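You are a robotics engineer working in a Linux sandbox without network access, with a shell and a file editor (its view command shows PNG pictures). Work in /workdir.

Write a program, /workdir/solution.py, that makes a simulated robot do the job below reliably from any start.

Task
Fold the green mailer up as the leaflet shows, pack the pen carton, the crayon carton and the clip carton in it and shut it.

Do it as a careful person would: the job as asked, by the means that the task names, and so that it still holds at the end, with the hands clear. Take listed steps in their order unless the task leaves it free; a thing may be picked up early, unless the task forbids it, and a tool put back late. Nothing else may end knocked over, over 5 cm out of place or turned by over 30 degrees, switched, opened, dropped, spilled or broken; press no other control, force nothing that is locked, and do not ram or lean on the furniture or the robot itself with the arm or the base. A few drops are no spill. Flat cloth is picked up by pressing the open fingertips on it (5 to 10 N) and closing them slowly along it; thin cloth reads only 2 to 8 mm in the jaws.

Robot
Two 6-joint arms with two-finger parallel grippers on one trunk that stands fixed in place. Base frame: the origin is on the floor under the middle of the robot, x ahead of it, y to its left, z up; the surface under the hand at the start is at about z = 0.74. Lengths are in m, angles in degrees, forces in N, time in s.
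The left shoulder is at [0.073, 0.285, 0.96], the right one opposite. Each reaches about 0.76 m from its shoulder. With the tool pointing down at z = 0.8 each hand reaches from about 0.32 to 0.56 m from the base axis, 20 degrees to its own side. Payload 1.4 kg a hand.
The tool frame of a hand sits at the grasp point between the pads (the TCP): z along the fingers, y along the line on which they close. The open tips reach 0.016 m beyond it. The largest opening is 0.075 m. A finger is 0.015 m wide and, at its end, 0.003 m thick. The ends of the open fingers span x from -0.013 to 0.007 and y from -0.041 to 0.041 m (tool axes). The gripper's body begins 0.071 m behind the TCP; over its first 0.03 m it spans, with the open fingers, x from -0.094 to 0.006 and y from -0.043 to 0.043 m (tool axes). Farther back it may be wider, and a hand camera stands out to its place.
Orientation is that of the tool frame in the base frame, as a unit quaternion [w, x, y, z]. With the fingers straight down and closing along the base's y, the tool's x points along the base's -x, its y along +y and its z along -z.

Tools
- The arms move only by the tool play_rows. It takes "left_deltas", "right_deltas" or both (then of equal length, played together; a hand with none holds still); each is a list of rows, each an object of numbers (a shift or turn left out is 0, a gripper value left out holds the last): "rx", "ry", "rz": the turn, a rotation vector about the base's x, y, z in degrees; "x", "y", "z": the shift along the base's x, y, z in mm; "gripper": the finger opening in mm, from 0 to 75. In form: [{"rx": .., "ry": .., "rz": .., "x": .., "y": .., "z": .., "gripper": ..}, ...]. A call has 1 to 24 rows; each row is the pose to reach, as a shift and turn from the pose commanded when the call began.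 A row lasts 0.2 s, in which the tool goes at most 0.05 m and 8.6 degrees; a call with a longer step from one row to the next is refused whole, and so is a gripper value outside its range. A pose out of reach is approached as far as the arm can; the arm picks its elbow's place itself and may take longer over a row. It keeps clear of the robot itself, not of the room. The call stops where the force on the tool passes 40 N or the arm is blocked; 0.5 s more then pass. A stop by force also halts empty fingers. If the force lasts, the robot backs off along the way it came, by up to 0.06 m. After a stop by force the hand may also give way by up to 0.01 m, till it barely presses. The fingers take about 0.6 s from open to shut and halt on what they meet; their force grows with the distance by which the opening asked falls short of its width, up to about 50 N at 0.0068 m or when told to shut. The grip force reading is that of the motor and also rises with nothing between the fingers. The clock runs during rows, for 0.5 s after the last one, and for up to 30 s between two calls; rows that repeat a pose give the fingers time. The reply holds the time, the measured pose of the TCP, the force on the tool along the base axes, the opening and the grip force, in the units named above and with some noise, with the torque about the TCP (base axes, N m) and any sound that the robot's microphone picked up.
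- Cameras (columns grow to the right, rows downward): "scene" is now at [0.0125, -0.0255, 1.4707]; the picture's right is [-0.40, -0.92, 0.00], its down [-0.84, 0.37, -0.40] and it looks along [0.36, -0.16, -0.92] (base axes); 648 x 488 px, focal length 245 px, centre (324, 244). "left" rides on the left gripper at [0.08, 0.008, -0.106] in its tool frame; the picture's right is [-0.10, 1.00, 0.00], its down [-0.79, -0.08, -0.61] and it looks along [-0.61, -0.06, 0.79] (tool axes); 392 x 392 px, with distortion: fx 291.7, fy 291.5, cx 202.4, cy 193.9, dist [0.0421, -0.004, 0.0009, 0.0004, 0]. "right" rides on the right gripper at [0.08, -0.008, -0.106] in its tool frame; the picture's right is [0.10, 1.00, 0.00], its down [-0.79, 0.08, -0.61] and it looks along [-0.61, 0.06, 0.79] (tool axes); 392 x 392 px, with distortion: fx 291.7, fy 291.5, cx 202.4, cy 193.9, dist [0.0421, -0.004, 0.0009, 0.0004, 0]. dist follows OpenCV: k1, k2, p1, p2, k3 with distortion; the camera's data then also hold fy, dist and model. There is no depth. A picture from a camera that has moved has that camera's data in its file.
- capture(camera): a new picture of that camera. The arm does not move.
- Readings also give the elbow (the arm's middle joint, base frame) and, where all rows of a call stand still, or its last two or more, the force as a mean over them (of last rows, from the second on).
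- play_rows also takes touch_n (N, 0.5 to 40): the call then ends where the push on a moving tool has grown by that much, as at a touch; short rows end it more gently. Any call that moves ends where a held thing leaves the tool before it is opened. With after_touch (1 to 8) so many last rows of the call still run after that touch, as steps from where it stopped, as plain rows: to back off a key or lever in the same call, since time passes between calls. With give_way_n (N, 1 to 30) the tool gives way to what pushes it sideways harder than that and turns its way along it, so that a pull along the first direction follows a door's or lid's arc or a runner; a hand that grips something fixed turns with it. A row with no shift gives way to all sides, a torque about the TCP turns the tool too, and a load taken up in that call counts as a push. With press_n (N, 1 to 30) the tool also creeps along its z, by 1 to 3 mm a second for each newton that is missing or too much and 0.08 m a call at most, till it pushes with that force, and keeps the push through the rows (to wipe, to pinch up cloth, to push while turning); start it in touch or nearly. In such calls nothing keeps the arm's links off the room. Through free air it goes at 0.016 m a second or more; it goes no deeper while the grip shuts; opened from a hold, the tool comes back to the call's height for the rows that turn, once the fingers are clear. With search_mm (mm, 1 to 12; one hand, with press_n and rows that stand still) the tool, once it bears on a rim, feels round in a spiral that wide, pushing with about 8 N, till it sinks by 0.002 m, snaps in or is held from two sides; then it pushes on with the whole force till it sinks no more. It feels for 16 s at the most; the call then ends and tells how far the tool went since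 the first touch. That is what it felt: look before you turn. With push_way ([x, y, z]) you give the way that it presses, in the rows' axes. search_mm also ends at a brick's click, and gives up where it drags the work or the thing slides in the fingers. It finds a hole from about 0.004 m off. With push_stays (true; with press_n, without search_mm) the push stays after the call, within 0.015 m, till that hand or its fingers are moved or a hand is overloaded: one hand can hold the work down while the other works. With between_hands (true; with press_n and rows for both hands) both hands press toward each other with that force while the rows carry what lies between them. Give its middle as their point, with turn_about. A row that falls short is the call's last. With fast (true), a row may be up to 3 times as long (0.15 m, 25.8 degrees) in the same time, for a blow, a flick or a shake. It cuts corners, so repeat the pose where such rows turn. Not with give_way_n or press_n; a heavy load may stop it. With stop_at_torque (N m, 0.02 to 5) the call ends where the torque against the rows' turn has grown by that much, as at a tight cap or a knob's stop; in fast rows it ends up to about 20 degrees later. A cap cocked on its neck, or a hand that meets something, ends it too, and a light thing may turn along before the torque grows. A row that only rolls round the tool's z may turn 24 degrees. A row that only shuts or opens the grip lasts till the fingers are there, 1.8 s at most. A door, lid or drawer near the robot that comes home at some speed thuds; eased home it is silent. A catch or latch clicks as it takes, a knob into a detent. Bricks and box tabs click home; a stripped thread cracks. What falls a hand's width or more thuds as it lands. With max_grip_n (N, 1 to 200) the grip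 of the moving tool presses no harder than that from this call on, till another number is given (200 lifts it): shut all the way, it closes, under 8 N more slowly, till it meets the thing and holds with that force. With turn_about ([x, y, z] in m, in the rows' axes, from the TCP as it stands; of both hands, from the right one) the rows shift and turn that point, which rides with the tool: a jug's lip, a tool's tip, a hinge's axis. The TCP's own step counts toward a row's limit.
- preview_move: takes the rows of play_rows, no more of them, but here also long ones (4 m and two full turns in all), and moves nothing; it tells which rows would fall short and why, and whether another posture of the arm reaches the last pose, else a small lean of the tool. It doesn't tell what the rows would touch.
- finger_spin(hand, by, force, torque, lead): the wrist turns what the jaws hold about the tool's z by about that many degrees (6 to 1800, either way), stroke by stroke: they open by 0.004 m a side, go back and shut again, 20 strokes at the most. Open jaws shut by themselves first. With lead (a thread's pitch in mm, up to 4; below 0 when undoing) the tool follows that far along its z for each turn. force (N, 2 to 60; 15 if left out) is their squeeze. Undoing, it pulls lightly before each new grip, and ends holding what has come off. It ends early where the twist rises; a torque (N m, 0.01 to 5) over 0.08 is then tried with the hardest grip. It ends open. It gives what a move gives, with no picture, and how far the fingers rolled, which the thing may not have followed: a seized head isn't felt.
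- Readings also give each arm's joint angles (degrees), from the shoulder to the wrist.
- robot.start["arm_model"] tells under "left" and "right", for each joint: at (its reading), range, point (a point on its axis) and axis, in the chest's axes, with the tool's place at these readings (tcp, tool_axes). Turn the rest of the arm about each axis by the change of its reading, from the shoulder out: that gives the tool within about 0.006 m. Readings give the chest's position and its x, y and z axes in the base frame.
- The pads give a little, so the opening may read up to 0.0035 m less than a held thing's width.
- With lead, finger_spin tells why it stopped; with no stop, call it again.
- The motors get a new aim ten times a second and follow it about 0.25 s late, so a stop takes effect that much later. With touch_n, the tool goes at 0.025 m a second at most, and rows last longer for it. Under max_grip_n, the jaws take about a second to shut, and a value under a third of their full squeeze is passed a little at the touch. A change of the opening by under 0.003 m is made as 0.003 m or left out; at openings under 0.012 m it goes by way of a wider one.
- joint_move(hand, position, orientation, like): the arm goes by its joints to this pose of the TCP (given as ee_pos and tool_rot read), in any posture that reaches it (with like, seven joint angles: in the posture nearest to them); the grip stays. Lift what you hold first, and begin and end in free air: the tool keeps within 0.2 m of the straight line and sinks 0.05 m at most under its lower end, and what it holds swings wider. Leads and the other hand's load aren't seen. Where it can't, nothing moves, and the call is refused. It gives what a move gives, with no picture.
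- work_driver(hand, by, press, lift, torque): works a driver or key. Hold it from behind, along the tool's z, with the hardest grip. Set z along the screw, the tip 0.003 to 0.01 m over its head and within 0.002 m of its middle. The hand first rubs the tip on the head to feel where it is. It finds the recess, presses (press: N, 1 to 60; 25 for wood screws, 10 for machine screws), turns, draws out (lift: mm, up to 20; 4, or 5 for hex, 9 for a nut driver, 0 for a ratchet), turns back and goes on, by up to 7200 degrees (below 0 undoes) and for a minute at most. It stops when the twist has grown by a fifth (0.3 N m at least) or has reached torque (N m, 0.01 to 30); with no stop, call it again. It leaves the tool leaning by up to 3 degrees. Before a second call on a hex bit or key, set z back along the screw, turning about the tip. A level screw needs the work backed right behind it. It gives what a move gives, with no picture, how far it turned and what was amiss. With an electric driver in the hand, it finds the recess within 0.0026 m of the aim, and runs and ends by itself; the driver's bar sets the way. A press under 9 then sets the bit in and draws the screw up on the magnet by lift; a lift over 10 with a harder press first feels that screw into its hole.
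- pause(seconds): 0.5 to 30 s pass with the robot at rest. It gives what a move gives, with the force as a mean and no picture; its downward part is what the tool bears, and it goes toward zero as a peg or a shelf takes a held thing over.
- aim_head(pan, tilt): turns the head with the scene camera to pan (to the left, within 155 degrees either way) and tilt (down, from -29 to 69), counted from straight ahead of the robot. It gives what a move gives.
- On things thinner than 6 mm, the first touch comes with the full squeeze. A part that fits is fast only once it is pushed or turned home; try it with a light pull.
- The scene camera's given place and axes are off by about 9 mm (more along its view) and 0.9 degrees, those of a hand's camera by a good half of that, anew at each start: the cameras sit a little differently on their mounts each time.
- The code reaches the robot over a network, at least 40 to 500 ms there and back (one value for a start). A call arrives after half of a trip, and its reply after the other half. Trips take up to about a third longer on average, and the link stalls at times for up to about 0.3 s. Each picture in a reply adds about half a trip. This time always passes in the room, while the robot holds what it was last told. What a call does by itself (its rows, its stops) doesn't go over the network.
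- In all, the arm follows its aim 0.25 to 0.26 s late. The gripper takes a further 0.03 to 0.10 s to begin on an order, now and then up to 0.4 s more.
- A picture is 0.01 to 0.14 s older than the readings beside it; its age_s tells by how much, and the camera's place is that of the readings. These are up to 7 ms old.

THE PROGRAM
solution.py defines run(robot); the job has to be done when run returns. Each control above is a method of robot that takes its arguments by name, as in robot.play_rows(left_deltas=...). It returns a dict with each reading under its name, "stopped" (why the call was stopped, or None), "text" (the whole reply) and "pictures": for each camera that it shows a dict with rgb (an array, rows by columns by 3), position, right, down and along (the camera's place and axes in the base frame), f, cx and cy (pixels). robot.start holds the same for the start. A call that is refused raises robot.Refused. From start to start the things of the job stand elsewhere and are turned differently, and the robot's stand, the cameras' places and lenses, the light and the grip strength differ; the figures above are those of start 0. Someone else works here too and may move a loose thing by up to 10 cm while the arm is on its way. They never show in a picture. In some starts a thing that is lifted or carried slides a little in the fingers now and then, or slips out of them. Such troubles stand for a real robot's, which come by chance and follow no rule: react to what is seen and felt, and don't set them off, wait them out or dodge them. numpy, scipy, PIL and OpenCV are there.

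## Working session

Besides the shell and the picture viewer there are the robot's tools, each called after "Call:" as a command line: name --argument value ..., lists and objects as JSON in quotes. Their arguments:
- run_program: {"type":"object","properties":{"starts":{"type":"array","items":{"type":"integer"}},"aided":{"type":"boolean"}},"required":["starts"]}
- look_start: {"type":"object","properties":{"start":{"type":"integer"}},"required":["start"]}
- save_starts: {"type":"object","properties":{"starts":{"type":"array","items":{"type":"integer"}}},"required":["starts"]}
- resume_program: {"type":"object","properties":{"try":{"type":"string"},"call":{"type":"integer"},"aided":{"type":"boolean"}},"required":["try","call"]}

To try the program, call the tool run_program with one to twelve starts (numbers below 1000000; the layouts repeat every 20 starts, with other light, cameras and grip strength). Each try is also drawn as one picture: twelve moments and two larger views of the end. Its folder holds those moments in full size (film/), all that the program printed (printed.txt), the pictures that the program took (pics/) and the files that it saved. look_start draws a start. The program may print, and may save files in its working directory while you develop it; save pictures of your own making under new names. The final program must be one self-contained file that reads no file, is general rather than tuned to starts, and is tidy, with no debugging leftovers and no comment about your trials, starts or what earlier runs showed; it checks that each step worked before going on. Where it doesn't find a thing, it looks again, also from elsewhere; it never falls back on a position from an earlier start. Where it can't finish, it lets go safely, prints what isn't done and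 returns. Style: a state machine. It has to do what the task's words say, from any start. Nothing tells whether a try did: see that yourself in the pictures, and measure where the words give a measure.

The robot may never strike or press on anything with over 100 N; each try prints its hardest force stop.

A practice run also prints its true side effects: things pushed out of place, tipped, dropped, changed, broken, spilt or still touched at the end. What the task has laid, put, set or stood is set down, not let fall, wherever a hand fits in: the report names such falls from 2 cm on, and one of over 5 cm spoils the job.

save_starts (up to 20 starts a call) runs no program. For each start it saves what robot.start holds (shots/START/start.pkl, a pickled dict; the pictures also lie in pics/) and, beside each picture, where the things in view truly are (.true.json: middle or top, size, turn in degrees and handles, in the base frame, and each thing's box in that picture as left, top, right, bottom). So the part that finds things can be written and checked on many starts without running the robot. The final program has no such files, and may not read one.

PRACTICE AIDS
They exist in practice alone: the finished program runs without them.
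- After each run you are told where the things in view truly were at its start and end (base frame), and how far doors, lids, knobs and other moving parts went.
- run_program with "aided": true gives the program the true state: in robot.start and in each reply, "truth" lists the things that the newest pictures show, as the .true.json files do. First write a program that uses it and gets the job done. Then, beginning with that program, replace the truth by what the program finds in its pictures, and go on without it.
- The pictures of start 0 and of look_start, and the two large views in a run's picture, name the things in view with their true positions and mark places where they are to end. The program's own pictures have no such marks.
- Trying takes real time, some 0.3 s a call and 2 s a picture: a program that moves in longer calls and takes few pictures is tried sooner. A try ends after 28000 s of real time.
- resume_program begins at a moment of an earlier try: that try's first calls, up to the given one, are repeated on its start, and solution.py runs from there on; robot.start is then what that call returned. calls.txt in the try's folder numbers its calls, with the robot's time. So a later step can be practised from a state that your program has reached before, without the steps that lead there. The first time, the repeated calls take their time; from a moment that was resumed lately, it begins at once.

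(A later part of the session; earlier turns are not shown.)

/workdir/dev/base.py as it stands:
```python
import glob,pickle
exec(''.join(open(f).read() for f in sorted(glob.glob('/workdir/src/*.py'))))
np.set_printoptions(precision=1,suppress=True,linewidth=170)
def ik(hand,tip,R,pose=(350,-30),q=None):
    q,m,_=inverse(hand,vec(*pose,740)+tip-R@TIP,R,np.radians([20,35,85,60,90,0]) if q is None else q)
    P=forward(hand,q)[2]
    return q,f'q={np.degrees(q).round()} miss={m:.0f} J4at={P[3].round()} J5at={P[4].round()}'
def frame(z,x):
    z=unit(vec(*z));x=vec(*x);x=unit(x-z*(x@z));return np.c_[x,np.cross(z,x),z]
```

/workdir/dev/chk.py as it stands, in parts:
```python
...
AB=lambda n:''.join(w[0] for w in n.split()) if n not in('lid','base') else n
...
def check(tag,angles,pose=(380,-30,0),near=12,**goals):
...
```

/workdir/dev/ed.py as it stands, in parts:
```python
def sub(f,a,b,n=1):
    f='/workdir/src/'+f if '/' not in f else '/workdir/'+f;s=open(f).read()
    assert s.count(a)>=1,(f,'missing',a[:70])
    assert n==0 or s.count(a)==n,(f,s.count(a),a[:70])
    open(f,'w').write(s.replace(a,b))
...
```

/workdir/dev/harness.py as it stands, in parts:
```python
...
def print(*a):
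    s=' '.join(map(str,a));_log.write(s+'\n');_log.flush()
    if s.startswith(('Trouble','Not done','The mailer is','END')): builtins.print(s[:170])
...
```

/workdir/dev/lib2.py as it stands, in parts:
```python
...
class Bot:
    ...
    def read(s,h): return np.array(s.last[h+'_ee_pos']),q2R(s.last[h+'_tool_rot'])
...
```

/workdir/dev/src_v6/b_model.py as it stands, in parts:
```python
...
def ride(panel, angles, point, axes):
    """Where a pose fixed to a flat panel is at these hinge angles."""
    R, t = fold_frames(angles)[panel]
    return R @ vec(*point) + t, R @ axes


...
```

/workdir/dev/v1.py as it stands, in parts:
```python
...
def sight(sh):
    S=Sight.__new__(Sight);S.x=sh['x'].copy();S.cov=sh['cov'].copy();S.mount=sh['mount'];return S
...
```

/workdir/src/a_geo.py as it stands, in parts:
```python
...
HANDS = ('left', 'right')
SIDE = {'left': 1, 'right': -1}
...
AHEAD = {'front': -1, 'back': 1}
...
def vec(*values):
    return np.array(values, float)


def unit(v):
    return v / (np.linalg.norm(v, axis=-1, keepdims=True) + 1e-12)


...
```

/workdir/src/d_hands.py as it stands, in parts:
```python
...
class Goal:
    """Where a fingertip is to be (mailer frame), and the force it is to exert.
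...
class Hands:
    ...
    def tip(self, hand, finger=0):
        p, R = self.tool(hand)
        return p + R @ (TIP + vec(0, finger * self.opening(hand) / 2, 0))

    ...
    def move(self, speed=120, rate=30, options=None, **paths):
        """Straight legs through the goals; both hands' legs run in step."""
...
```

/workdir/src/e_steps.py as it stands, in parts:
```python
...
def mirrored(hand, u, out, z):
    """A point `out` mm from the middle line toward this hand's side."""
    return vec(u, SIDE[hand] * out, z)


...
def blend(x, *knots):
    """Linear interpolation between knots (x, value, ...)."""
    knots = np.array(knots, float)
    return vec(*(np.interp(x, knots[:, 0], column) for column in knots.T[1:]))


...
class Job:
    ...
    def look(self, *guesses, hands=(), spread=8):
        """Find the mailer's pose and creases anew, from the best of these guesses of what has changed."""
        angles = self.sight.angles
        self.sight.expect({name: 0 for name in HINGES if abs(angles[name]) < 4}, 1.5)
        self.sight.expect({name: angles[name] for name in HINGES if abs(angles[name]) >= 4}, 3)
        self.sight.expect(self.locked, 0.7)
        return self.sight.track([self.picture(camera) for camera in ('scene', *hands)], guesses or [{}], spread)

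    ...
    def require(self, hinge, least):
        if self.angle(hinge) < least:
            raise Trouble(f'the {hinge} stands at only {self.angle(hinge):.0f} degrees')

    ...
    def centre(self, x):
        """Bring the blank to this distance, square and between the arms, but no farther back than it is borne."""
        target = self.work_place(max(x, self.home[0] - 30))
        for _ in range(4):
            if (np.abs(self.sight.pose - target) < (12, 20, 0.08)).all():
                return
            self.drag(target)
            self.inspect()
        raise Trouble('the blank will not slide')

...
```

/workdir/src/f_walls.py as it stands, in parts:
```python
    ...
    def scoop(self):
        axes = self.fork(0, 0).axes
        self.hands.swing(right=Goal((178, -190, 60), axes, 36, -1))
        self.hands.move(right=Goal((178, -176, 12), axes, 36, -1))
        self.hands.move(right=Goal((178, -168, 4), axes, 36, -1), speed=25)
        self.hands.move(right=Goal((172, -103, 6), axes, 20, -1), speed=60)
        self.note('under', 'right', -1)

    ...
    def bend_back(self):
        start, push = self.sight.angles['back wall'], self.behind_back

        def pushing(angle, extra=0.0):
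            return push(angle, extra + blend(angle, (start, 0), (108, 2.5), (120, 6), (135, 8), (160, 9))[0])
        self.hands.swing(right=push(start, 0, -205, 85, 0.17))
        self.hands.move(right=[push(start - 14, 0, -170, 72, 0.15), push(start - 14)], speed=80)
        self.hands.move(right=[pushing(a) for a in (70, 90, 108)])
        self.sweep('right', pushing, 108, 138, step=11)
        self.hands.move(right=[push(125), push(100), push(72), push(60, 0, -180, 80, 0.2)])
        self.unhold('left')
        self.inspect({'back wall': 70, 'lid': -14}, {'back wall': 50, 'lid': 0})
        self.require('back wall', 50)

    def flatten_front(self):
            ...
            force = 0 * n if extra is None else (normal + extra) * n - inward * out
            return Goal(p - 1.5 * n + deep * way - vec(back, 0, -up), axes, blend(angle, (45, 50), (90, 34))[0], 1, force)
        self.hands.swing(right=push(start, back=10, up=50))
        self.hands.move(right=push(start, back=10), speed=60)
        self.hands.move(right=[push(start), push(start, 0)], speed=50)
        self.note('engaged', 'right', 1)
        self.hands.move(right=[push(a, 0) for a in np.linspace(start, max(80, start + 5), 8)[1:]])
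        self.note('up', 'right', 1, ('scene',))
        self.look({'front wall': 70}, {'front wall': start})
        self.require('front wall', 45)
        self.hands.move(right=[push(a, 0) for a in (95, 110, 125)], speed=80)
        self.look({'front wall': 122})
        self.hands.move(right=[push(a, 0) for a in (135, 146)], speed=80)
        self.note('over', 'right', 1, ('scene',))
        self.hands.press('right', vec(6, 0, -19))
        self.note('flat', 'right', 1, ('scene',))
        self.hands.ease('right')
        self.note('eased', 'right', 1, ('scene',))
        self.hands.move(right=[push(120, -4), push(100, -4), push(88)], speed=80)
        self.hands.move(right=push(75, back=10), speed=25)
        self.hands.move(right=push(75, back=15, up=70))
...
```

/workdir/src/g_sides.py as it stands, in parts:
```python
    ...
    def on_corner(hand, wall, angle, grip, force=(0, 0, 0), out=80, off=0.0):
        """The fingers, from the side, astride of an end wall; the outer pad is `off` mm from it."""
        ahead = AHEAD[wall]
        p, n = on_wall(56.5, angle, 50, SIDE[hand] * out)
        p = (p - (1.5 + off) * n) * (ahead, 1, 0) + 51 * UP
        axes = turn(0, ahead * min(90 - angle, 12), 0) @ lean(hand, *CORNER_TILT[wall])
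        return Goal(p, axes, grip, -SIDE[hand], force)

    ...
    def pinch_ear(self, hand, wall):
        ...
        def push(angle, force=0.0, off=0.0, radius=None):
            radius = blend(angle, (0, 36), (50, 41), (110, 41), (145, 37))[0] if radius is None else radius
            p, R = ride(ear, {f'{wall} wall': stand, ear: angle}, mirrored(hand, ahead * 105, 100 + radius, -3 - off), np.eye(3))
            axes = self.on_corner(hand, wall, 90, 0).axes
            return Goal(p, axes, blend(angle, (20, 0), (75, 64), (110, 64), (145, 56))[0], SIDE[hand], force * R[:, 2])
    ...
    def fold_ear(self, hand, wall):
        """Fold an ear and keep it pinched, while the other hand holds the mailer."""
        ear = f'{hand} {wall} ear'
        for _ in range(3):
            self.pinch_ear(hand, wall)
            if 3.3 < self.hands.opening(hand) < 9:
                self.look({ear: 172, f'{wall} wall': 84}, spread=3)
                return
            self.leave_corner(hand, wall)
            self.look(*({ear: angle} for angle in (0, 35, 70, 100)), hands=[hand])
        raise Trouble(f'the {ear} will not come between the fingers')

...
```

```bash
cd /workdir; ls runs | tail -15; cat runs/096_start1004/log.txt | cut -c1-200 | head -90; cat dev/pic.py
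```

```text
095_start1003
095_start1008
095_start1012
096_start1000
096_start1001
096_start1002
096_start1003
096_start1004
096_start1005
096_start1006
096_start1007
096_start1008
096_start1009
096_start1010
096_start1011
## survey 0
shares [ 99. 100.  99.  97.  99.  99.  98.] [ 0.7 -1.5  1.4 -2.8 -0.2  0.2 -0.5 -0.1  0.4  0.1  0.5  0.6]
  L inspect  @371,59,5 d3,-5,-0 0.96
## crease walls 29
  L approach  @372,59,4 d4,-5,-1 0.89
  L inspect  @366,59,3 d3,-4,-1 0.93
  L approach  @366,59,3 d3,-4,-1 0.87
  L hold  @369,58,3 d3,-5,-0 0.94
    held at [-3.7  0.6  4.5]
  L free_wing  @372,58,3 d4,-4,-0 0.97
    landed  @368,62,3 | r [ 194 -162    2] F [ 1  1 -4] g60
    slid  @368,62,3 | r [ 193 -152    2] F [ 1  3 -3] g60
    engaged  @368,62,3 | r [ 193 -150    2] F [ 0  7 -3] g61
    peeled rlw=44 @369,62,3 | r [ 193 -132   47] F [ 0  7 -4] g61
  L free_wing rlw=18 @373,58,3 d4,-4,-0 0.97
    under rlw=24 @369,62,3 | r [ 172 -108    2] F [ 1  2 -1] g21
  L hold  @371,60,3 d4,-4,-1 0.92
    held at [0.1 0.5 2.8]
    up bw=8 fw=58 lid=3 rlw=30 @340,62,4 tilt59 | r [  36 -107  204] F [-1  2  0] g21
  L hold bw=15~20 fw=20 rlw=35 @375,54,4 d4,-5,-1 0.88 tilt2
    held at [-2.1  5.8  5.7]
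    up bw=102 rlw=16 @371,59,5 | r [  25 -109  111] F [-1  5 -4] g21
  L lift_back bw=43 rlw=20 @375,54,4 d4,-5,-1 0.92
      a123/119+0.0 bw=121 lid=-10 tf=-4 @372,60,6 | r [ 24 -58  65] F [-5  1 -3] g0
      a133/134+-0.9 bw=131 lid=-22 @372,60,6 | r [ 15 -57  57] F [-7  0 -6] g0
      a138/140+-1.0 bw=135 lid=-28 @372,60,6 | r [ 11 -57  53] F [-6  1 -6] g0
  L inspect  @376,55,5 d4,-4,-1 0.94
## front wall 119
  L approach bw=64 @376,55,5 d4,-4,-1 0.92
  L inspect  @378,56,4 d3,-4,-1 0.93
  L approach lid=-10 @379,56,4 d4,-4,-1 0.96
  L hold  @379,56,4 d4,-4,-1 0.96
    held at [-1.8  1.   4.1]
    engaged  @375,60,5 | r [-118  -62    9] F [ 3  1 -3] g50
    up bw=61 fw=66 @382,57,8 tilt1 | r [-66 -70  53] F [3 0 2] g38
  L flatten_front bw=61~65 lid=-10~-15 @388,53,7 d6,-4,-1 0.87 tilt1
  L flatten_front bw=60~65 fw=126 lid=-9~-16 @390,51,9 d4,-5,-1 0.84
    over fw=141 lfe=-10 rfe=-10 @386,56,10 | r [-15 -63  37] F [  9   0 -10] g35
    flat fw=156 lfe=-60 rfe=-60 @386,56,10 | r [ -8 -64  25] F [-5 -8 10] g35
    eased fw=149 lfe=-43 rfe=-43 @386,55,10 | r [ -5 -66  35] F [0 0 0] g35
  L inspect lfe=-29 rfe=-29 @390,51,9 d3,-4,-1 0.94
## ears 170
  L approach fw=87 lid=-9~-13 @390,51,9 d3,-4,-1 0.92
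    gripped fw=83 @365,69,1 | l [-69  66  44] F [ 0  0 -7] g2
  L grip_front bw=58~63 @369,64,-0 d4,-5,-1 0.90
    in rfe=93 @365,69,1 | r [-21 -99  58] F [ 0  3 -3] g64
    round rfe=152 @365,69,1 | r [-46 -70  52] F [-1  4 -5] g56
    pinched bw=58 rfe=172 @365,67,1 | r [-61 -76  53] F [-1 -2 -6] g6
  L fold_ear bw=58~63 @369,63,0 d4,-4,-1 0.85
  L state_ears bw=58~62 @368,63,1 d4,-4,-1 0.89
    in lfe=21 @361,66,3 | l [-23  98  59] F [ 0 -2 -1] g64
    round  @362,66,3 | l [-55  69  49] F [ 0 -1 -2] g56
    pinched lfe=8 @364,65,2 | l [-63  77  53] F [ 0  1 -8] g3
  L fold_ear lfe=14 @368,61,2 d4,-4,-0 0.91
    in lfe=24 @362,66,4 | l [-23  97  59] F [ 0 -1 -1] g64
    round  @363,66,3 | l [-55  69  50] F [ 0 -1 -2] g56
    pinched lfe=9 @364,65,3 | l [-62  78  53] F [ 0  1 -8] g3
  L fold_ear lfe=17 @368,61,2 d4,-4,-1 0.89
    in lfe=29 @362,66,4 | l [-21  98  59] F [ 0 -2 -2] g64
    round  @363,66,3 | l [-57  71  49] F [ 0 -3 -4] g56
    pinched lfe=14 @364,65,3 | l [-62  77  55] F [ 0  1 -8] g3
  L fold_ear lfe=22~26 @368,61,2 d4,-4,-1 0.89
Trouble in "ears": the left front ear will not come between the fingers
   at ['state_ears', 'fold_ear']
    fw=83 lfe=22 rfe=172 @364,65,3
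## recover 235
  L state_recover rfe=104~176 @362,66,-1 d4,-4,-0 0.94
  L inspect  @362,66,-1 d4,-4,-0 0.95
## ears 254
  L approach  @362,66,-1 d4,-4,-0 0.94
    gripped  @365,67,1 | l [-67  66  45] F [ 0  0 -9] g2
  L grip_front bw=56~60 @370,63,-0 d5,-4,-1 0.90
    in rfe=111 @366,67,1 | r [-23 -86  60] F [ 0  1 -1] g64
    round rfe=159 @366,68,1 | r [-49 -68  52] F [-1  2 -2] g56
    pinched rfe=172 @366,65,1 | r [-60 -74  55] F [ 0 -2 -6] g6
  L fold_ear bw=56~60 @371,60,1 d5,-5,-0 0.84
  L state_ears bw=56~60 @369,60,1 d4,-5,-1 0.91
    in lfe=29 @361,65,4 | l [-22  98  59] F [ 0 -2 -2] g64
    round  @363,64,3 | l [-55  68  50] F [0 1 0] g56
    pinched lfe=11 @365,64,2 | l [-63  75  54] F [ 0  3 -6] g3
  L fold_ear lfe=21~25 @369,59,2 d4,-5,-0 0.89
    in lfe=28 @362,65,4 | l [-22  97  59] F [ 0 -1 -1] g64
    round  @363,65,4 | l [-55  68  50] F [0 0 0] g56
    pinched lfe=7 @365,63,3 | l [-62  80  53] F [ 0  1 -7] g3
  L fold_ear lfe=18~25 @369,58,2 d4,-5,-1 0.87
    in lfe=27 @363,64,4 | l [-22  99  58] F [ 0 -2 -2] g64
    round  @363,64,4 | l [-57  69  51] F [ 0 -1 -1] g56
    pinched lfe=8 @365,63,3 | l [-62  78  53] F [ 0  1 -8] g3
  L fold_ear lfe=14~9 @369,59,2 d4,-4,-1 0.89
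Trouble in "ears": the left front ear will not come between the fingers
import sys,glob,json,numpy as np
from PIL import Image,ImageDraw
# pic.py size run:name[,name..] ... : contact sheet of pictures by number, scene cropped about the mailer
S=int(sys.argv[1]);fs=[]
for a in sys.argv[2:]:
    r,ns=a.split(':');run=glob.glob(f'runs/{r}*')[0]
    for n in ns.split(','): fs+=glob.glob(f'{run}/pics/{int(n):03d}_*.png')
cols=min(len(fs),max(1,1800//S));ims=[]
for f in fs:
    im=Image.open(f).convert('RGB')
    if im.width==im.height: im=im.rotate(180)
    else:
        c=json.load(open(f.replace('.png','.json')));X=np.array([0.37,-0.03,0.8])-c['position'];z=X@c['along']
        u=c['cx']+c['f']*(X@c['right'])/z;v=c['cy']+c['f']*(X@c['down'])/z;r=c['f']*0.36
        im=im.crop((int(u-r),int(v-r),int(u+r),int(v+r)))
    im=im.resize((S,S),Image.LANCZOS);ImageDraw.Draw(im).text((3,3),f.split('/')[1][-4:]+' '+f.split('/')[-1],fill=(255,0,0));ims.append(im)
W=Image.new('RGB',(cols*S,((len(ims)+cols-1)//cols)*S))
for j,im in enumerate(ims): W.paste(im,((j%cols)*S,(j//cols)*S))
W.save('v/a.png')
```

```bash
cd /workdir; for s in 1000 1010 1011; do grep -A6 "L lift_back" runs/096_start$s/log.txt | cut -c1-260 | head -8; done; grep -h "L lift_back" runs/096_start10*/log.txt; cat dev/chk.py; cat dev/k18.py; cat dev/stub.py
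```

```text
  L lift_back bw=46 lid=1 rlw=18~23 @348,-44,3 d-7,5,1 0.84
  !! 155 {'stopped in row 12 (left hand)': 'the force on the tool passed its limit at 40 N (the readings are from after the stop); the commanded pose is now the measured one'}
Trouble in "crease walls": a move was broken off: stopped in row 12 (left hand): the force on the tool passed its limit at 40 N (the readings are from after the stop); the commanded pose is now the measured one
   at ['state_crease_walls', 'bend_back', 'move', 'play', 'send']
    bw=43 fw=20 rlw=20 @354,-44,5
## recover 158
  L state_recover  @341,-34,7 d-7,5,1 0.84
  L lift_back bw=44 rlw=18 @355,-41,0 d-1,-8,-1 0.74
  !! 113 {'stopped in row 12 (left hand)': 'the force on the tool passed its limit at 40 N (the readings are from after the stop); the commanded pose is now the measured one'}
Trouble in "crease walls": a move was broken off: stopped in row 12 (left hand): the force on the tool passed its limit at 40 N (the readings are from after the stop); the commanded pose is now the measured one
   at ['state_crease_walls', 'bend_back', 'move', 'play', 'send']
    bw=40 fw=21 rlw=22 @355,-27,3
## recover 116
  L state_recover  @348,-30,4 d-1,-8,-1 0.84
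  L lift_back bw=45 lid=1 rlw=20 @349,-37,-1 d3,-2,1 0.81
  !! 156 {'stopped in row 12 (left hand)': 'the force on the tool passed its limit at 40 N (the readings are from after the stop); the commanded pose is now the measured one'}
Trouble in "crease walls": a move was broken off: stopped in row 12 (left hand): the force on the tool passed its limit at 40 N (the readings are from after the stop); the commanded pose is now the measured one
   at ['state_crease_walls', 'bend_back', 'move', 'play', 'send']
    bw=43 fw=21 rlw=24 @346,-30,1
## recover 159
  L state_recover  @345,-28,3 d3,-3,-0 0.81
  L lift_back bw=46 lid=1 rlw=18~23 @348,-44,3 d-7,5,1 0.84
  L lift_back bw=45 rlw=18~23 @345,-50,0 d-19,-5,-1 0.81
  L lift_back bw=46 lid=1 rlw=17 @347,56,6 d1,0,0 0.89
  L lift_back bw=46 rlw=19 @362,6,5 d3,5,2 0.85
  L lift_back bw=43 rlw=20 @375,54,4 d4,-5,-1 0.92
  L lift_back bw=44 rlw=16~23 @360,-51,-1 d-0,-2,0 0.80
  L lift_back bw=44 lid=1 rlw=17 @355,-45,-4 d-13,-3,-1 0.86
  L lift_back bw=46 rlw=17~21 @360,-51,1 d5,-2,0 0.85
  L lift_back bw=43 rlw=16~22 @361,-32,5 d-7,11,2 0.85
  L lift_back bw=44 rlw=21 @430,-51,1 d6,2,1 0.82
  L lift_back bw=44 rlw=18 @355,-41,0 d-1,-8,-1 0.74
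  L lift_back bw=45 lid=1 rlw=20 @349,-37,-1 d3,-2,1 0.81
exec(open('/workdir/dev/base.py').read())
KO=np.load('/workdir/dev/ko.npy')
KN='tip f1 f2 corner corner rail root motor cam stalk J5m l5 J4 fore fore elbow'.split()
def frames(hand,q):
    s=-SIDE[hand];local=vec([0,0,s],[0,1,0],[0,1,0],[0,1,0],[s,0,0],[0,0,s]);R,t=np.eye(3),vec(60,-300*s,960);F=[]
    for at,axis,angle in zip(JOINT_AT,local,q-JOINT_ZERO):
        p=R@at+t;R=R@spin(axis*angle);t=p-R@at;F.append((R,p))
    F.append((R,R@TCP_AT+t));return F
def spheres(h,q):
    F=frames(h,q);return np.array([F[int(k[0])][0]@k[1:4]+F[int(k[0])][1] for k in KO])
def cloud(w):
    P=[];T=[]
    for s in (-1,1):
        for d in np.arange(0,97,4.):
            xm=max(-7-.8*d,-73)
            for x in np.linspace(xm,7,2+int((7-xm)/6)):
                for y in (max(0,.25*(d-50)),3+.28*d*(1-.5*(7-x)/(7-xm))): P.append((x,s*(w/2+y),16-d));T.append('f%+d'%s if d>14 else 'tip%+d'%s)
    for x in np.linspace(-94,6,11):
        for y in np.linspace(-43,43,9):
            for z in (-71,-100): P.append((x,y,z));T.append('body')
    for s in (-1,1):
        for x in (-60,-30,5): P.append((x,s*(w/2+32),-108));T.append('root')
    for a in np.radians(np.arange(0,360,30)):
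        for z in (-115,-135,-160): P.append((-44+33*np.cos(a),33*np.sin(a),z));T.append('motor')
    for x in (66,94):
        for y in (-22,22):
            for z in (-100,-125): P.append((x,y,z));T.append('cam')
    for x in (20,40,60): P.append((x,0,-120));T.append('cam')
    return np.array(P),np.array(T)
from scipy.ndimage import distance_transform_edt
DM=[distance_transform_edt(PANEL_MAP!=i)/2 for i in range(len(NAMES))]
AB=lambda n:''.join(w[0] for w in n.split()) if n not in('lid','base') else n
def fake(pose):
    H=Hands.__new__(Hands);S=Sight.__new__(Sight);S.x=np.zeros(60);S.x[S.POSE]=pose[0],pose[1],np.radians(pose[2]);H.sight=S;return H
def check(tag,angles,pose=(380,-30,0),near=12,**goals):
    H=fake(pose);o,A=H.frame();sp={};out=f'{tag}:';fr=fold_frames(angles)
    for h,g in goals.items():
        try: q=H.posture(h,g)
        except Trouble as e: out+=f' [{h[0]} IK {str(e)[-36:]}]';continue
        pt=TIP+vec(0,g.finger*g.grip/2,0);p,R,P,Ax=forward(h,q);J=np.cross(Ax,p+R@pt-P)
        qc=q+J@(A@g.force)/JOINT_STIFFNESS;sp[h]=[spheres(h,q),spheres(h,qc)]
        lim=np.degrees(np.minimum(np.minimum(q,qc)-JOINT_MIN,JOINT_MAX-np.maximum(q,qc)));lim[2]=min(lim[2],np.degrees(q[2])-35)
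        body=min(np.maximum(s[:,0]-163,s[:,2]-842).__sub__(KO[:,4]).min() for s in sp[h])
        C,T=cloud(g.grip);X=(p+C@R.T-o)@A;hits={}
        for i,n in enumerate(NAMES):
            L=(X-fr[n][1])@fr[n][0];c=np.clip(np.round(L[:,:2]*2+700),0,1399).astype(int)
            d=np.hypot(DM[i][c[:,1],c[:,0]],np.maximum(np.abs(L[:,2]-1.5)-1.5,0))
            if abs(fr[n][0][2,2])>.999 and fr[n][1][2]<1: continue
            for part in set(T):
                m=d[T==part].min()
                if m<near: hits[f'{part}>{AB(n)}']=m
        low={part:X[T==part,2].min() for part in('cam','body','root','motor')};lp=min(low,key=low.get)
        out+=f' [{h[0]}'+(f' J{lim.argmin()+1}lim{lim.min():.0f}' if lim.min()<12 else '')+(f' robot{body:.0f}' if body<40 else '')+(f' {lp}z{low[lp]:.0f}' if low[lp]<35 else '')+''.join(f' {k}:{v:.0f}' for k,v in sorted(hits.items()))+']'
    if len(sp)==2:
        gs=[(np.linalg.norm(a[:,None]-b,axis=-1)-KO[:,4][:,None]-KO[:,4]).min() for a in sp['left'] for b in sp['right']]
        out+=f' gap {gs[0]:.0f}/{min(gs):.0f}'
        a,b=sp['left'][np.argmin(gs)//2],sp['right'][np.argmin(gs)%2];k=(np.linalg.norm(a[:,None]-b,axis=-1)-KO[:,4][:,None]-KO[:,4]).argmin();out+=f' ({KN[k//len(KO)]}-{KN[k%len(KO)]})'
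    print(out)
exec(open('/workdir/dev/chk.py').read())
def push(angle,v=-66,inw=0):
    p, n = on_wall(-56.5, 180 - angle, 73, v)
    n, out = -n, unit(p - vec(-56.5, v, BOARD / 2))
    axes = lean('right', 90, *(blend(angle, (20, 18, 18), (45, 25, 22), (100, 28, 25), (140, 18, 22))+(0,inw)))
    way = axes[:, 2] if axes[:, 2] @ n < 0 else -out
    normal = blend(angle, (20, 2.5), (70, 4), (100, 4.5), (135, 7), (150, 10))[0]
    return Goal(p - 1.5 * n + 16 * way, axes, 34, 1, normal*n)
for u,out,tilt in ((22,4,(80,1,34)),(32,4,(80,1,34)),(32,4,(80,-4,34)),(34,8,(80,-2,28)),(26,4,(0,0,28)),(26,10,(20,0,30)),(30,4,(50,0,34))):
    print(u,out,tilt)
    for a in (90,120,135,146,158):
        check(f'  {a}',{'front wall':a,'back wall':61,'lid':-10,'right lid wing':18},pose=(385,-35,4),near=14,left=Goal((u,out,3),lean('left',*tilt),0,0,(-2,0,-19)),right=push(a))
exec(open('/workdir/dev/chk.py').read())
import sys,json,traceback
def where(): return '>'.join(f.name for f in traceback.extract_stack()[2:] if f.name not in('run','<module>','play','send','where','move','swing','report','sim','scan'))[-50:]
class FH(Hands):
    def __init__(s,robot,sight):
        Hands.__init__(s,robot,sight);s.q={h:a.q for h,a in s.arms.items()};s.g={h:75 for h in HANDS};s.msgs={};s.rows=0
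    def joints(s): return dict(s.q)
    def tool(s,hand,planned=False): return Hands.tool(s,hand,True)
    def opening(s,hand): return s.fake.get(hand,max(s.arms[hand].grip,4.5))
    fake={}
    def press(s,*a): pass
    def ease(s,h): pass
    def resync(s,h): pass
    def report(s,k,v):
        k=(where(),k);s.msgs[k]=min(v,s.msgs.get(k,1e9))
    def play(s,rows,options=None):
        free=traceback.extract_stack()[-2].name=='swing';n=len(next(iter(rows.values())));s.rows+=n;s.sounds.append('click')
        o,A=s.frame();fr=fold_frames(s.sight.angles)
        for i in range(n):
            for h in rows: s.q[h],s.g[h]=rows[h][i]
            sp={h:spheres(h,s.q[h]) for h in HANDS}
            gap=(np.linalg.norm(sp['left'][:,None]-sp['right'],axis=-1)-KO[:,4][:,None]-KO[:,4]).min()
            if gap<8: s.report('gap',gap)
            for h in rows:
                q=s.q[h];body=(np.maximum(sp[h][:,0]-163,sp[h][:,2]-842)-KO[:,4]).min()
                if body<8: s.report(h[0]+' robot',body)
                if np.degrees(q[2])<30: s.report(h[0]+' J3',np.degrees(q[2]))
                if free:
                    C,T=cloud(s.g[h]);p,R=forward(h,q)[:2];X=(p+C@R.T-o)@A
                    if X[:,2].min()<22: s.report(h[0]+' low',X[:,2].min())
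                    for k,nm in enumerate(NAMES):
                        L=(X-fr[nm][1])@fr[nm][0];c=np.clip(np.round(L[:,:2]*2+700),0,1399).astype(int)
                        d=np.hypot(DM[k][c[:,1],c[:,0]],np.maximum(np.abs(L[:,2]-1.5)-1.5,0))
                        if d.min()<8: s.report(f'{h[0]} {T[d.argmin()]}>{AB(nm)}',d.min())
class FJ(Job):
    def __init__(s,start,things):
        s.robot=s;s.start=start;s.n=0;s.sight=Sight(start);s.hands=FH(s,s.sight);Job_init(s);s.T=things
    def aim_head(s,**k): pass
    def note(s,*a): pass
    def ckpt(s,*a): pass
    def note_trouble(s,e): raise e
    def settle(s,hand,name):
        s.look_down(hand,s.into_mailer(hand,0,0,4));s.packed.append(name);s.hands.move(**{hand: Goal(mirrored(hand, -25, 235, 120), s.hands.planned(hand).axes, 75)})
    def picture(s,c): return c
    def look(s,*g,**k):
        s.sight.expect(s.locked,1);s.sight.expect(g[0] if g else {},1);return 1
    def survey(s):
        t=s.T['green mailer'];s.sight.loosen((t['centre'][0]*1000,t['centre'][1]*1000,np.radians(t['yaw']+90)));s.home=s.sight.pose.copy()
        s.hands.swing(**{hand: s.over_table(hand, 270, 400, 200, 70, 0, 15) for hand in HANDS})
        s.sight.fit_fingertips=lambda *a:1;s.sight.fit=lambda *a:1
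        s.C={n:Carton(vec(*s.T[n+' carton']['centre'])*1000,np.radians(s.T[n+' carton']['yaw']),CARTONS[n]) for n in CARTONS}
        if len(sys.argv)>2: s.C['pen'].centre[:2]+=eval(sys.argv[2])
    def draw_near(s,hand,c):
        Job.draw_near(s,hand,c);o,A=s.hands.frame();c.centre[:2]=(o+A@s.hands.tip(hand))[:2]
    def pick_up(s,hand,grasp,width):
        s.hands.fake={hand:width};Job.pick_up(s,hand,grasp,width)
    def pack(s,n):
        Job.pack(s,n);s.hands.fake={}
def Job_init(s):
    import inspect
    s.home,s.locked,s.packed,s.unsure=None,{},[],();s.Refused=KeyError;s.tries=__import__('collections').Counter()
_print=print
def sim(k):
    global find_carton,print
    things={}
    for f in glob.glob(f'/workdir/shots/{k}/pics/*.true.json'):
        for t in json.load(open(f))['things']: things[t['name']]=t
    j=FJ(pickle.load(open(f'/workdir/shots/{k}/start.pkl','rb')),things);log=[]
    find_carton=lambda v,n,level=0:j.C[n]
    print=lambda *a:log.append(' '.join(map(str,a)))
    try: j.run()
    except Trouble as e: _print('TROUBLE',e,[f.name for f in traceback.extract_tb(e.__traceback__)][2:])
    print=_print
    print('==',k,'rows',j.hands.rows,'drawn',sum(l.endswith('True') for l in log),[l for l in log if 'rouble' in l or 'not done' in l.lower()][:3])
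    w={}
    for (a,b),v in j.hands.msgs.items(): w.setdefault(a,[]).append(f'{b}:{v:.0f}')
    for a,b in w.items():
        if (a,str(b)) not in SEEN: print('  ',a,' '.join(b))
        SEEN.add((a,str(b)))
SEEN=set()
for k in eval(sys.argv[1]): sim(k)
```

```bash
cd /workdir; grep -B6 -A8 -m1 '!!' runs/096_start1003/log.txt | cut -c1-200; grep -h "under rlw" runs/096_start10*/log.txt; cat > dev/k19.py <<'E'
exec(open('/workdir/dev/chk.py').read())
P=Job.behind_back
for a,w,v,r,ah in ((31,45,-170,72,.15),(31,45,-100,68,0),(31,45,-58,68,0),(50,50,-100,68,0),(60,60,-95,68,0),(70,70,-82,68,0),(80,80,-70,68,0),(90,90,-58,68,0),(70,70,-58,68,0)):
    check(f'{a} {v}',{'back wall':w,'right lid wing':20,'front wall':20},pose=(355,-35,0),near=10,right=P(a,0,v,r,ah))
print('ears')
for hand,wall in (('left','front'),('left','back'),('right','back')):
  for angle in (-25,0,45,90,112,130,145):
    ahead,ear=AHEAD[wall],f'{hand} {wall} ear'
    radius=blend(angle,(0,35),(50,37),(110,38),(145,36))[0];u=blend(angle,(110,93),(145,100))[0]
    p,R=ride(ear,{f'{wall} wall':83,ear:angle},mirrored(hand,ahead*u,100+radius,-3),np.eye(3))
    g=Goal(p,Job.on_corner(hand,wall,90,0).axes,blend(angle,(20,0),(75,64),(110,64),(145,56))[0],SIDE[hand],2.5*R[:,2])
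    check(f'{AB(ear)} {angle} z{p[2]:.0f}',{'front wall':83,'back wall':83,'lid':-10,ear:angle},pose=(376,-30,0),near=8,**{hand:g})
E
python3 dev/k19.py
```

```text
  L free_wing  @364,10,4 d3,5,1 0.82
    landed  @361,5,3 | r [ 194 -162    3] F [ 1  1 -5] g60
    slid  @362,5,3 | r [ 194 -152    4] F [ 0  3 -3] g60
    engaged  @362,5,3 | r [ 193 -150    4] F [ 1  7 -5] g60
    peeled rlw=44 @362,5,3 | r [ 193 -132   48] F [ 0  7 -3] g60
  L free_wing rlw=17 @365,10,4 d3,5,1 0.80
  !! 55 {'stopped in row 5 (right hand)': 'the force on the tool passed its limit at 40 N (the readings are from after the stop); the commanded pose is now the measured one'}
Trouble in "crease walls": a move was broken off: stopped in row 5 (right hand): the force on the tool passed its limit at 40 N (the readings are from after the stop); the commanded pose is now the me
   at ['state_crease_walls', 'scoop', 'move', 'play', 'send']
    rlw=17 @363,5,3
## recover 58
  L state_recover  @361,9,5 d4,5,1 0.86
  L inspect  @361,9,5 d4,5,1 0.86
## crease walls 77
  L approach  @360,9,5 d3,5,1 0.73
    under rlw=23 @355,-49,1 | r [ 173 -110    5] F [ 1  3 -1] g21
    under rlw=26 @365,-44,1 | r [ 171 -106    2] F [0 2 0] g20
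    under rlw=24 @345,58,5 | r [ 172 -109    3] F [ 1  2 -1] g21
    under rlw=25 @359,3,3 | r [ 172 -108    3] F [ 1  2 -1] g21
    under rlw=24 @369,62,3 | r [ 172 -108    2] F [ 1  2 -1] g21
    under rlw=24 @361,-49,-1 | r [ 173 -108    3] F [ 1  3 -1] g20
    under rlw=24 @367,-40,-3 | r [ 171 -108    3] F [ 0  2 -1] g20
    under rlw=26 @354,-47,1 | r [ 172 -107    4] F [ 0  2 -1] g20
    under rlw=23 @372,-47,2 | r [ 175 -111    5] F [ 1  3 -2] g21
    under rlw=26 @429,-53,-2 | r [ 173 -107    5] F [0 1 0] g19
    under rlw=26 @356,-31,0 | r [ 170 -105    4] F [ 0  1 -1] g20
    under rlw=26 @343,-32,-2 | r [ 172 -105    4] F [ 0  1 -1] g19
31 -170: [r bodyz28]
31 -100: [r bodyz27 f+1>rbe:4 f-1>rbe:6 tip+1>rbe:9]
31 -58: [r bodyz27 body>rlw:0 f+1>bw:2 f+1>lid:0 f+1>rbe:3 f+1>rlw:0 f-1>bw:2 f-1>lid:6 f-1>rbe:3 f-1>rlw:7 root>rlw:10 tip+1>bw:9]
50 -100: [r body>rlw:8 f+1>rbe:1 f+1>rlw:3 f-1>rbe:0 tip+1>bw:0 tip+1>lid:9 tip+1>rbe:0 tip+1>rlw:5 tip-1>bw:1 tip-1>rbe:0]
60 -95: [r body>rlw:2 f+1>bw:8 f+1>rbe:2 f+1>rlw:0 f-1>bw:10 f-1>rbe:0 f-1>rlw:9 tip+1>bw:0 tip+1>lid:5 tip+1>rbe:0 tip+1>rlw:4 tip-1>bw:0 tip-1>lid:8 tip-1>rbe:0 tip-1>rlw:9]
70 -82: [r body>rlw:0 f+1>bw:0 f+1>lid:1 f+1>rbe:5 f+1>rlw:0 f-1>bw:0 f-1>lid:5 f-1>rbe:1 f-1>rlw:2 tip+1>bw:0 tip+1>lid:0 tip+1>rbe:7 tip+1>rlw:1 tip-1>bw:0 tip-1>lid:2 tip-1>rbe:4 tip-1>rlw:4]
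80 -70: [r body>rlw:8 f+1>bw:3 f+1>lid:0 f+1>rlw:0 f-1>bw:2 f-1>lid:1 f-1>rbe:5 f-1>rlw:1 tip+1>bw:0 tip+1>lid:0 tip-1>bw:0 tip-1>lid:0]
90 -58: [r f+1>bw:5 f+1>lid:2 f+1>rlw:9 f-1>bw:4 f-1>lid:3 f-1>rlw:9 tip+1>bw:0 tip+1>lid:0 tip-1>bw:0 tip-1>lid:1]
70 -58: [r body>rlw:0 f+1>bw:1 f+1>lid:0 f+1>rlw:0 f-1>bw:1 f-1>lid:0 f-1>rbe:5 f-1>rlw:0 root>rlw:6 tip+1>bw:0 tip+1>lid:0 tip-1>bw:0 tip-1>lid:2]
ears
lfe -25 z35: [l camz33 f+1>lfe:0 f-1>lfe:0 tip+1>lfe:0 tip-1>lfe:0]
lfe 0 z37: [l camz35 f+1>lfe:0 f-1>lfe:0 tip+1>lfe:0 tip-1>lfe:1]
lfe 45 z41: [l f+1>lfe:0 tip+1>lfe:0]
lfe 90 z42: [l f+1>lfe:3 tip+1>lfe:0]
lfe 112 z43: [l f+1>lfe:5 tip+1>lfe:0]
lfe 130 z45: [l f+1>lfe:6 tip+1>lfe:0]
lfe 145 z48: [l f+1>lfe:7 tip+1>lfe:1]
lbe -25 z35: [l bodyz5 f+1>lbe:0 f-1>lbe:0 tip+1>lbe:0 tip-1>lbe:0]
lbe 0 z37: [l bodyz7 f+1>lbe:0 f-1>lbe:0 tip+1>lbe:0 tip-1>lbe:1]
lbe 45 z41: [l bodyz11 f+1>lbe:3 tip+1>lbe:0]
lbe 90 z42: [l bodyz15 tip+1>lbe:0]
lbe 112 z43: [l bodyz15 tip+1>lbe:0]
lbe 130 z45: [l bodyz18 body>llw:5 tip+1>lbe:1]
lbe 145 z48: [l bodyz20 body>llw:0 tip+1>lbe:2]
rbe -25 z35: [r bodyz5 f+1>rbe:0 f-1>rbe:0 tip+1>rbe:0 tip-1>rbe:0]
rbe 0 z37: [r bodyz7 f+1>rbe:0 f-1>rbe:0 tip+1>rbe:1 tip-1>rbe:0]
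rbe 45 z41: [r bodyz11 f-1>rbe:3 tip-1>rbe:0]
rbe 90 z42: [r bodyz15 tip-1>rbe:0]
rbe 112 z43: [r bodyz15 tip-1>rbe:0]
rbe 130 z45: [r bodyz18 body>rlw:5 tip-1>rbe:1]
rbe 145 z48: [r bodyz20 body>rlw:0 tip-1>rbe:2]
```

```bash
cd /workdir; cp -r src dev/src_v7; cat > dev/e30.py <<'E'
exec(open('/workdir/dev/ed.py').read())
sub('g_sides.py','''            radius = blend(angle, (0, 36), (50, 41), (110, 41), (145, 37))[0] if radius is None else radius
            p, R = ride(ear, {f'{wall} wall': stand, ear: angle}, mirrored(hand, ahead * 105, 100 + radius, -3 - off), np.eye(3))
''','''            u, usual = blend(angle, (0, 103, 34), (45, 97, 37), (110, 96, 38), (145, 100, 36))
            spot = mirrored(hand, ahead * u, 100 + (usual if radius is None else radius), -3 - off)
            p, R = ride(ear, {f'{wall} wall': stand, ear: angle}, spot, np.eye(3))
''')
sub('e_steps.py','''        for _ in range(3):
            misses = {h: (ends[h] - self.hands.tip(h)) * (1, 1, 0) for h in HANDS}
''','''        ends = {h: end + 6 * unit((end - self.hands.tip(h)) * (1, 1, 0)) for h, end in ends.items()}
        for _ in range(3):
            misses = {h: (ends[h] - self.hands.tip(h)) * (1, 1, 0) for h in HANDS}
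''')
sub('e_steps.py','''        for _ in range(4):
            if (np.abs(self.sight.pose - target) < (12, 20, 0.08)).all():
''','''        for slack in (1, 1, 1.3, 1.6, 2):
            if (np.abs(self.sight.pose - target) < slack * vec(12, 20, 0.08)).all():
''')
sub('f_walls.py','''        self.hands.move(right=Goal((178, -176, 12), axes, 36, -1))
        self.hands.move(right=Goal((178, -168, 4), axes, 36, -1), speed=25)
        self.hands.move(right=Goal((172, -103, 6), axes, 20, -1), speed=60)
''','''        self.hands.move(right=Goal((178, -176, 14), axes, 36, -1))
        self.hands.move(right=Goal((178, -168, np.clip(0.42 * self.angle('right lid wing'), 4.5, 7.5)), axes, 36, -1), speed=25)
        self.hands.move(right=Goal((172, -103, 8.5), axes, 20, -1), speed=50)
''')
sub('f_walls.py','''            return push(angle, extra + blend(angle, (start, 0), (108, 2.5), (120, 6), (135, 8), (160, 9))[0])
''','''            force = blend(angle, (start, 0), (108, 2.5), (120, 6), (135, 8), (160, 9))[0]
            return push(angle, force + extra, blend(angle, (60, -100), (95, -58))[0])
''')
sub('f_walls.py','''push(start - 14, 0, -170, 72, 0.15), push(start - 14)], speed=80)
        self.hands.move(right=[pushing(a) for a in (70, 90, 108)])
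''','''push(start - 14, 0, -170, 72, 0.15), push(start - 14, 0, -100)], speed=80)
        self.hands.move(right=[pushing(a) for a in (62, 78, 95, 108)])
''')
sub('f_walls.py','''        self.look({'front wall': 70}, {'front wall': start})
        self.require('front wall', 45)
        self.hands.move(right=[push(a, 0) for a in (95, 110, 125)], speed=80)
        self.look({'front wall': 122})
''','''        self.look({'front wall': 67}, spread=4)
        self.hands.move(right=[push(a, 0) for a in (95, 110, 125)], speed=80)
        self.look({'front wall': 122}, {'front wall': start + 10})
        self.require('front wall', 95)
''')
E
python3 dev/e30.py; python3 dev/stub.py "[0,4,9]" 2>&1 | cut -c1-170; python3 dev/mk2.py full
```

```text
== 0 rows 2113 drawn 1 []
   state_crease_walls>lift_back gap:5
   state_ears>grip_back l low:18
== 4 rows 2042 drawn 0 []
   state_crease_walls>lift_back gap:1
== 9 rows 2099 drawn 2 []
   state_crease_walls>lift_back gap:6
   state_front_wall>flatten_front gap:8
```

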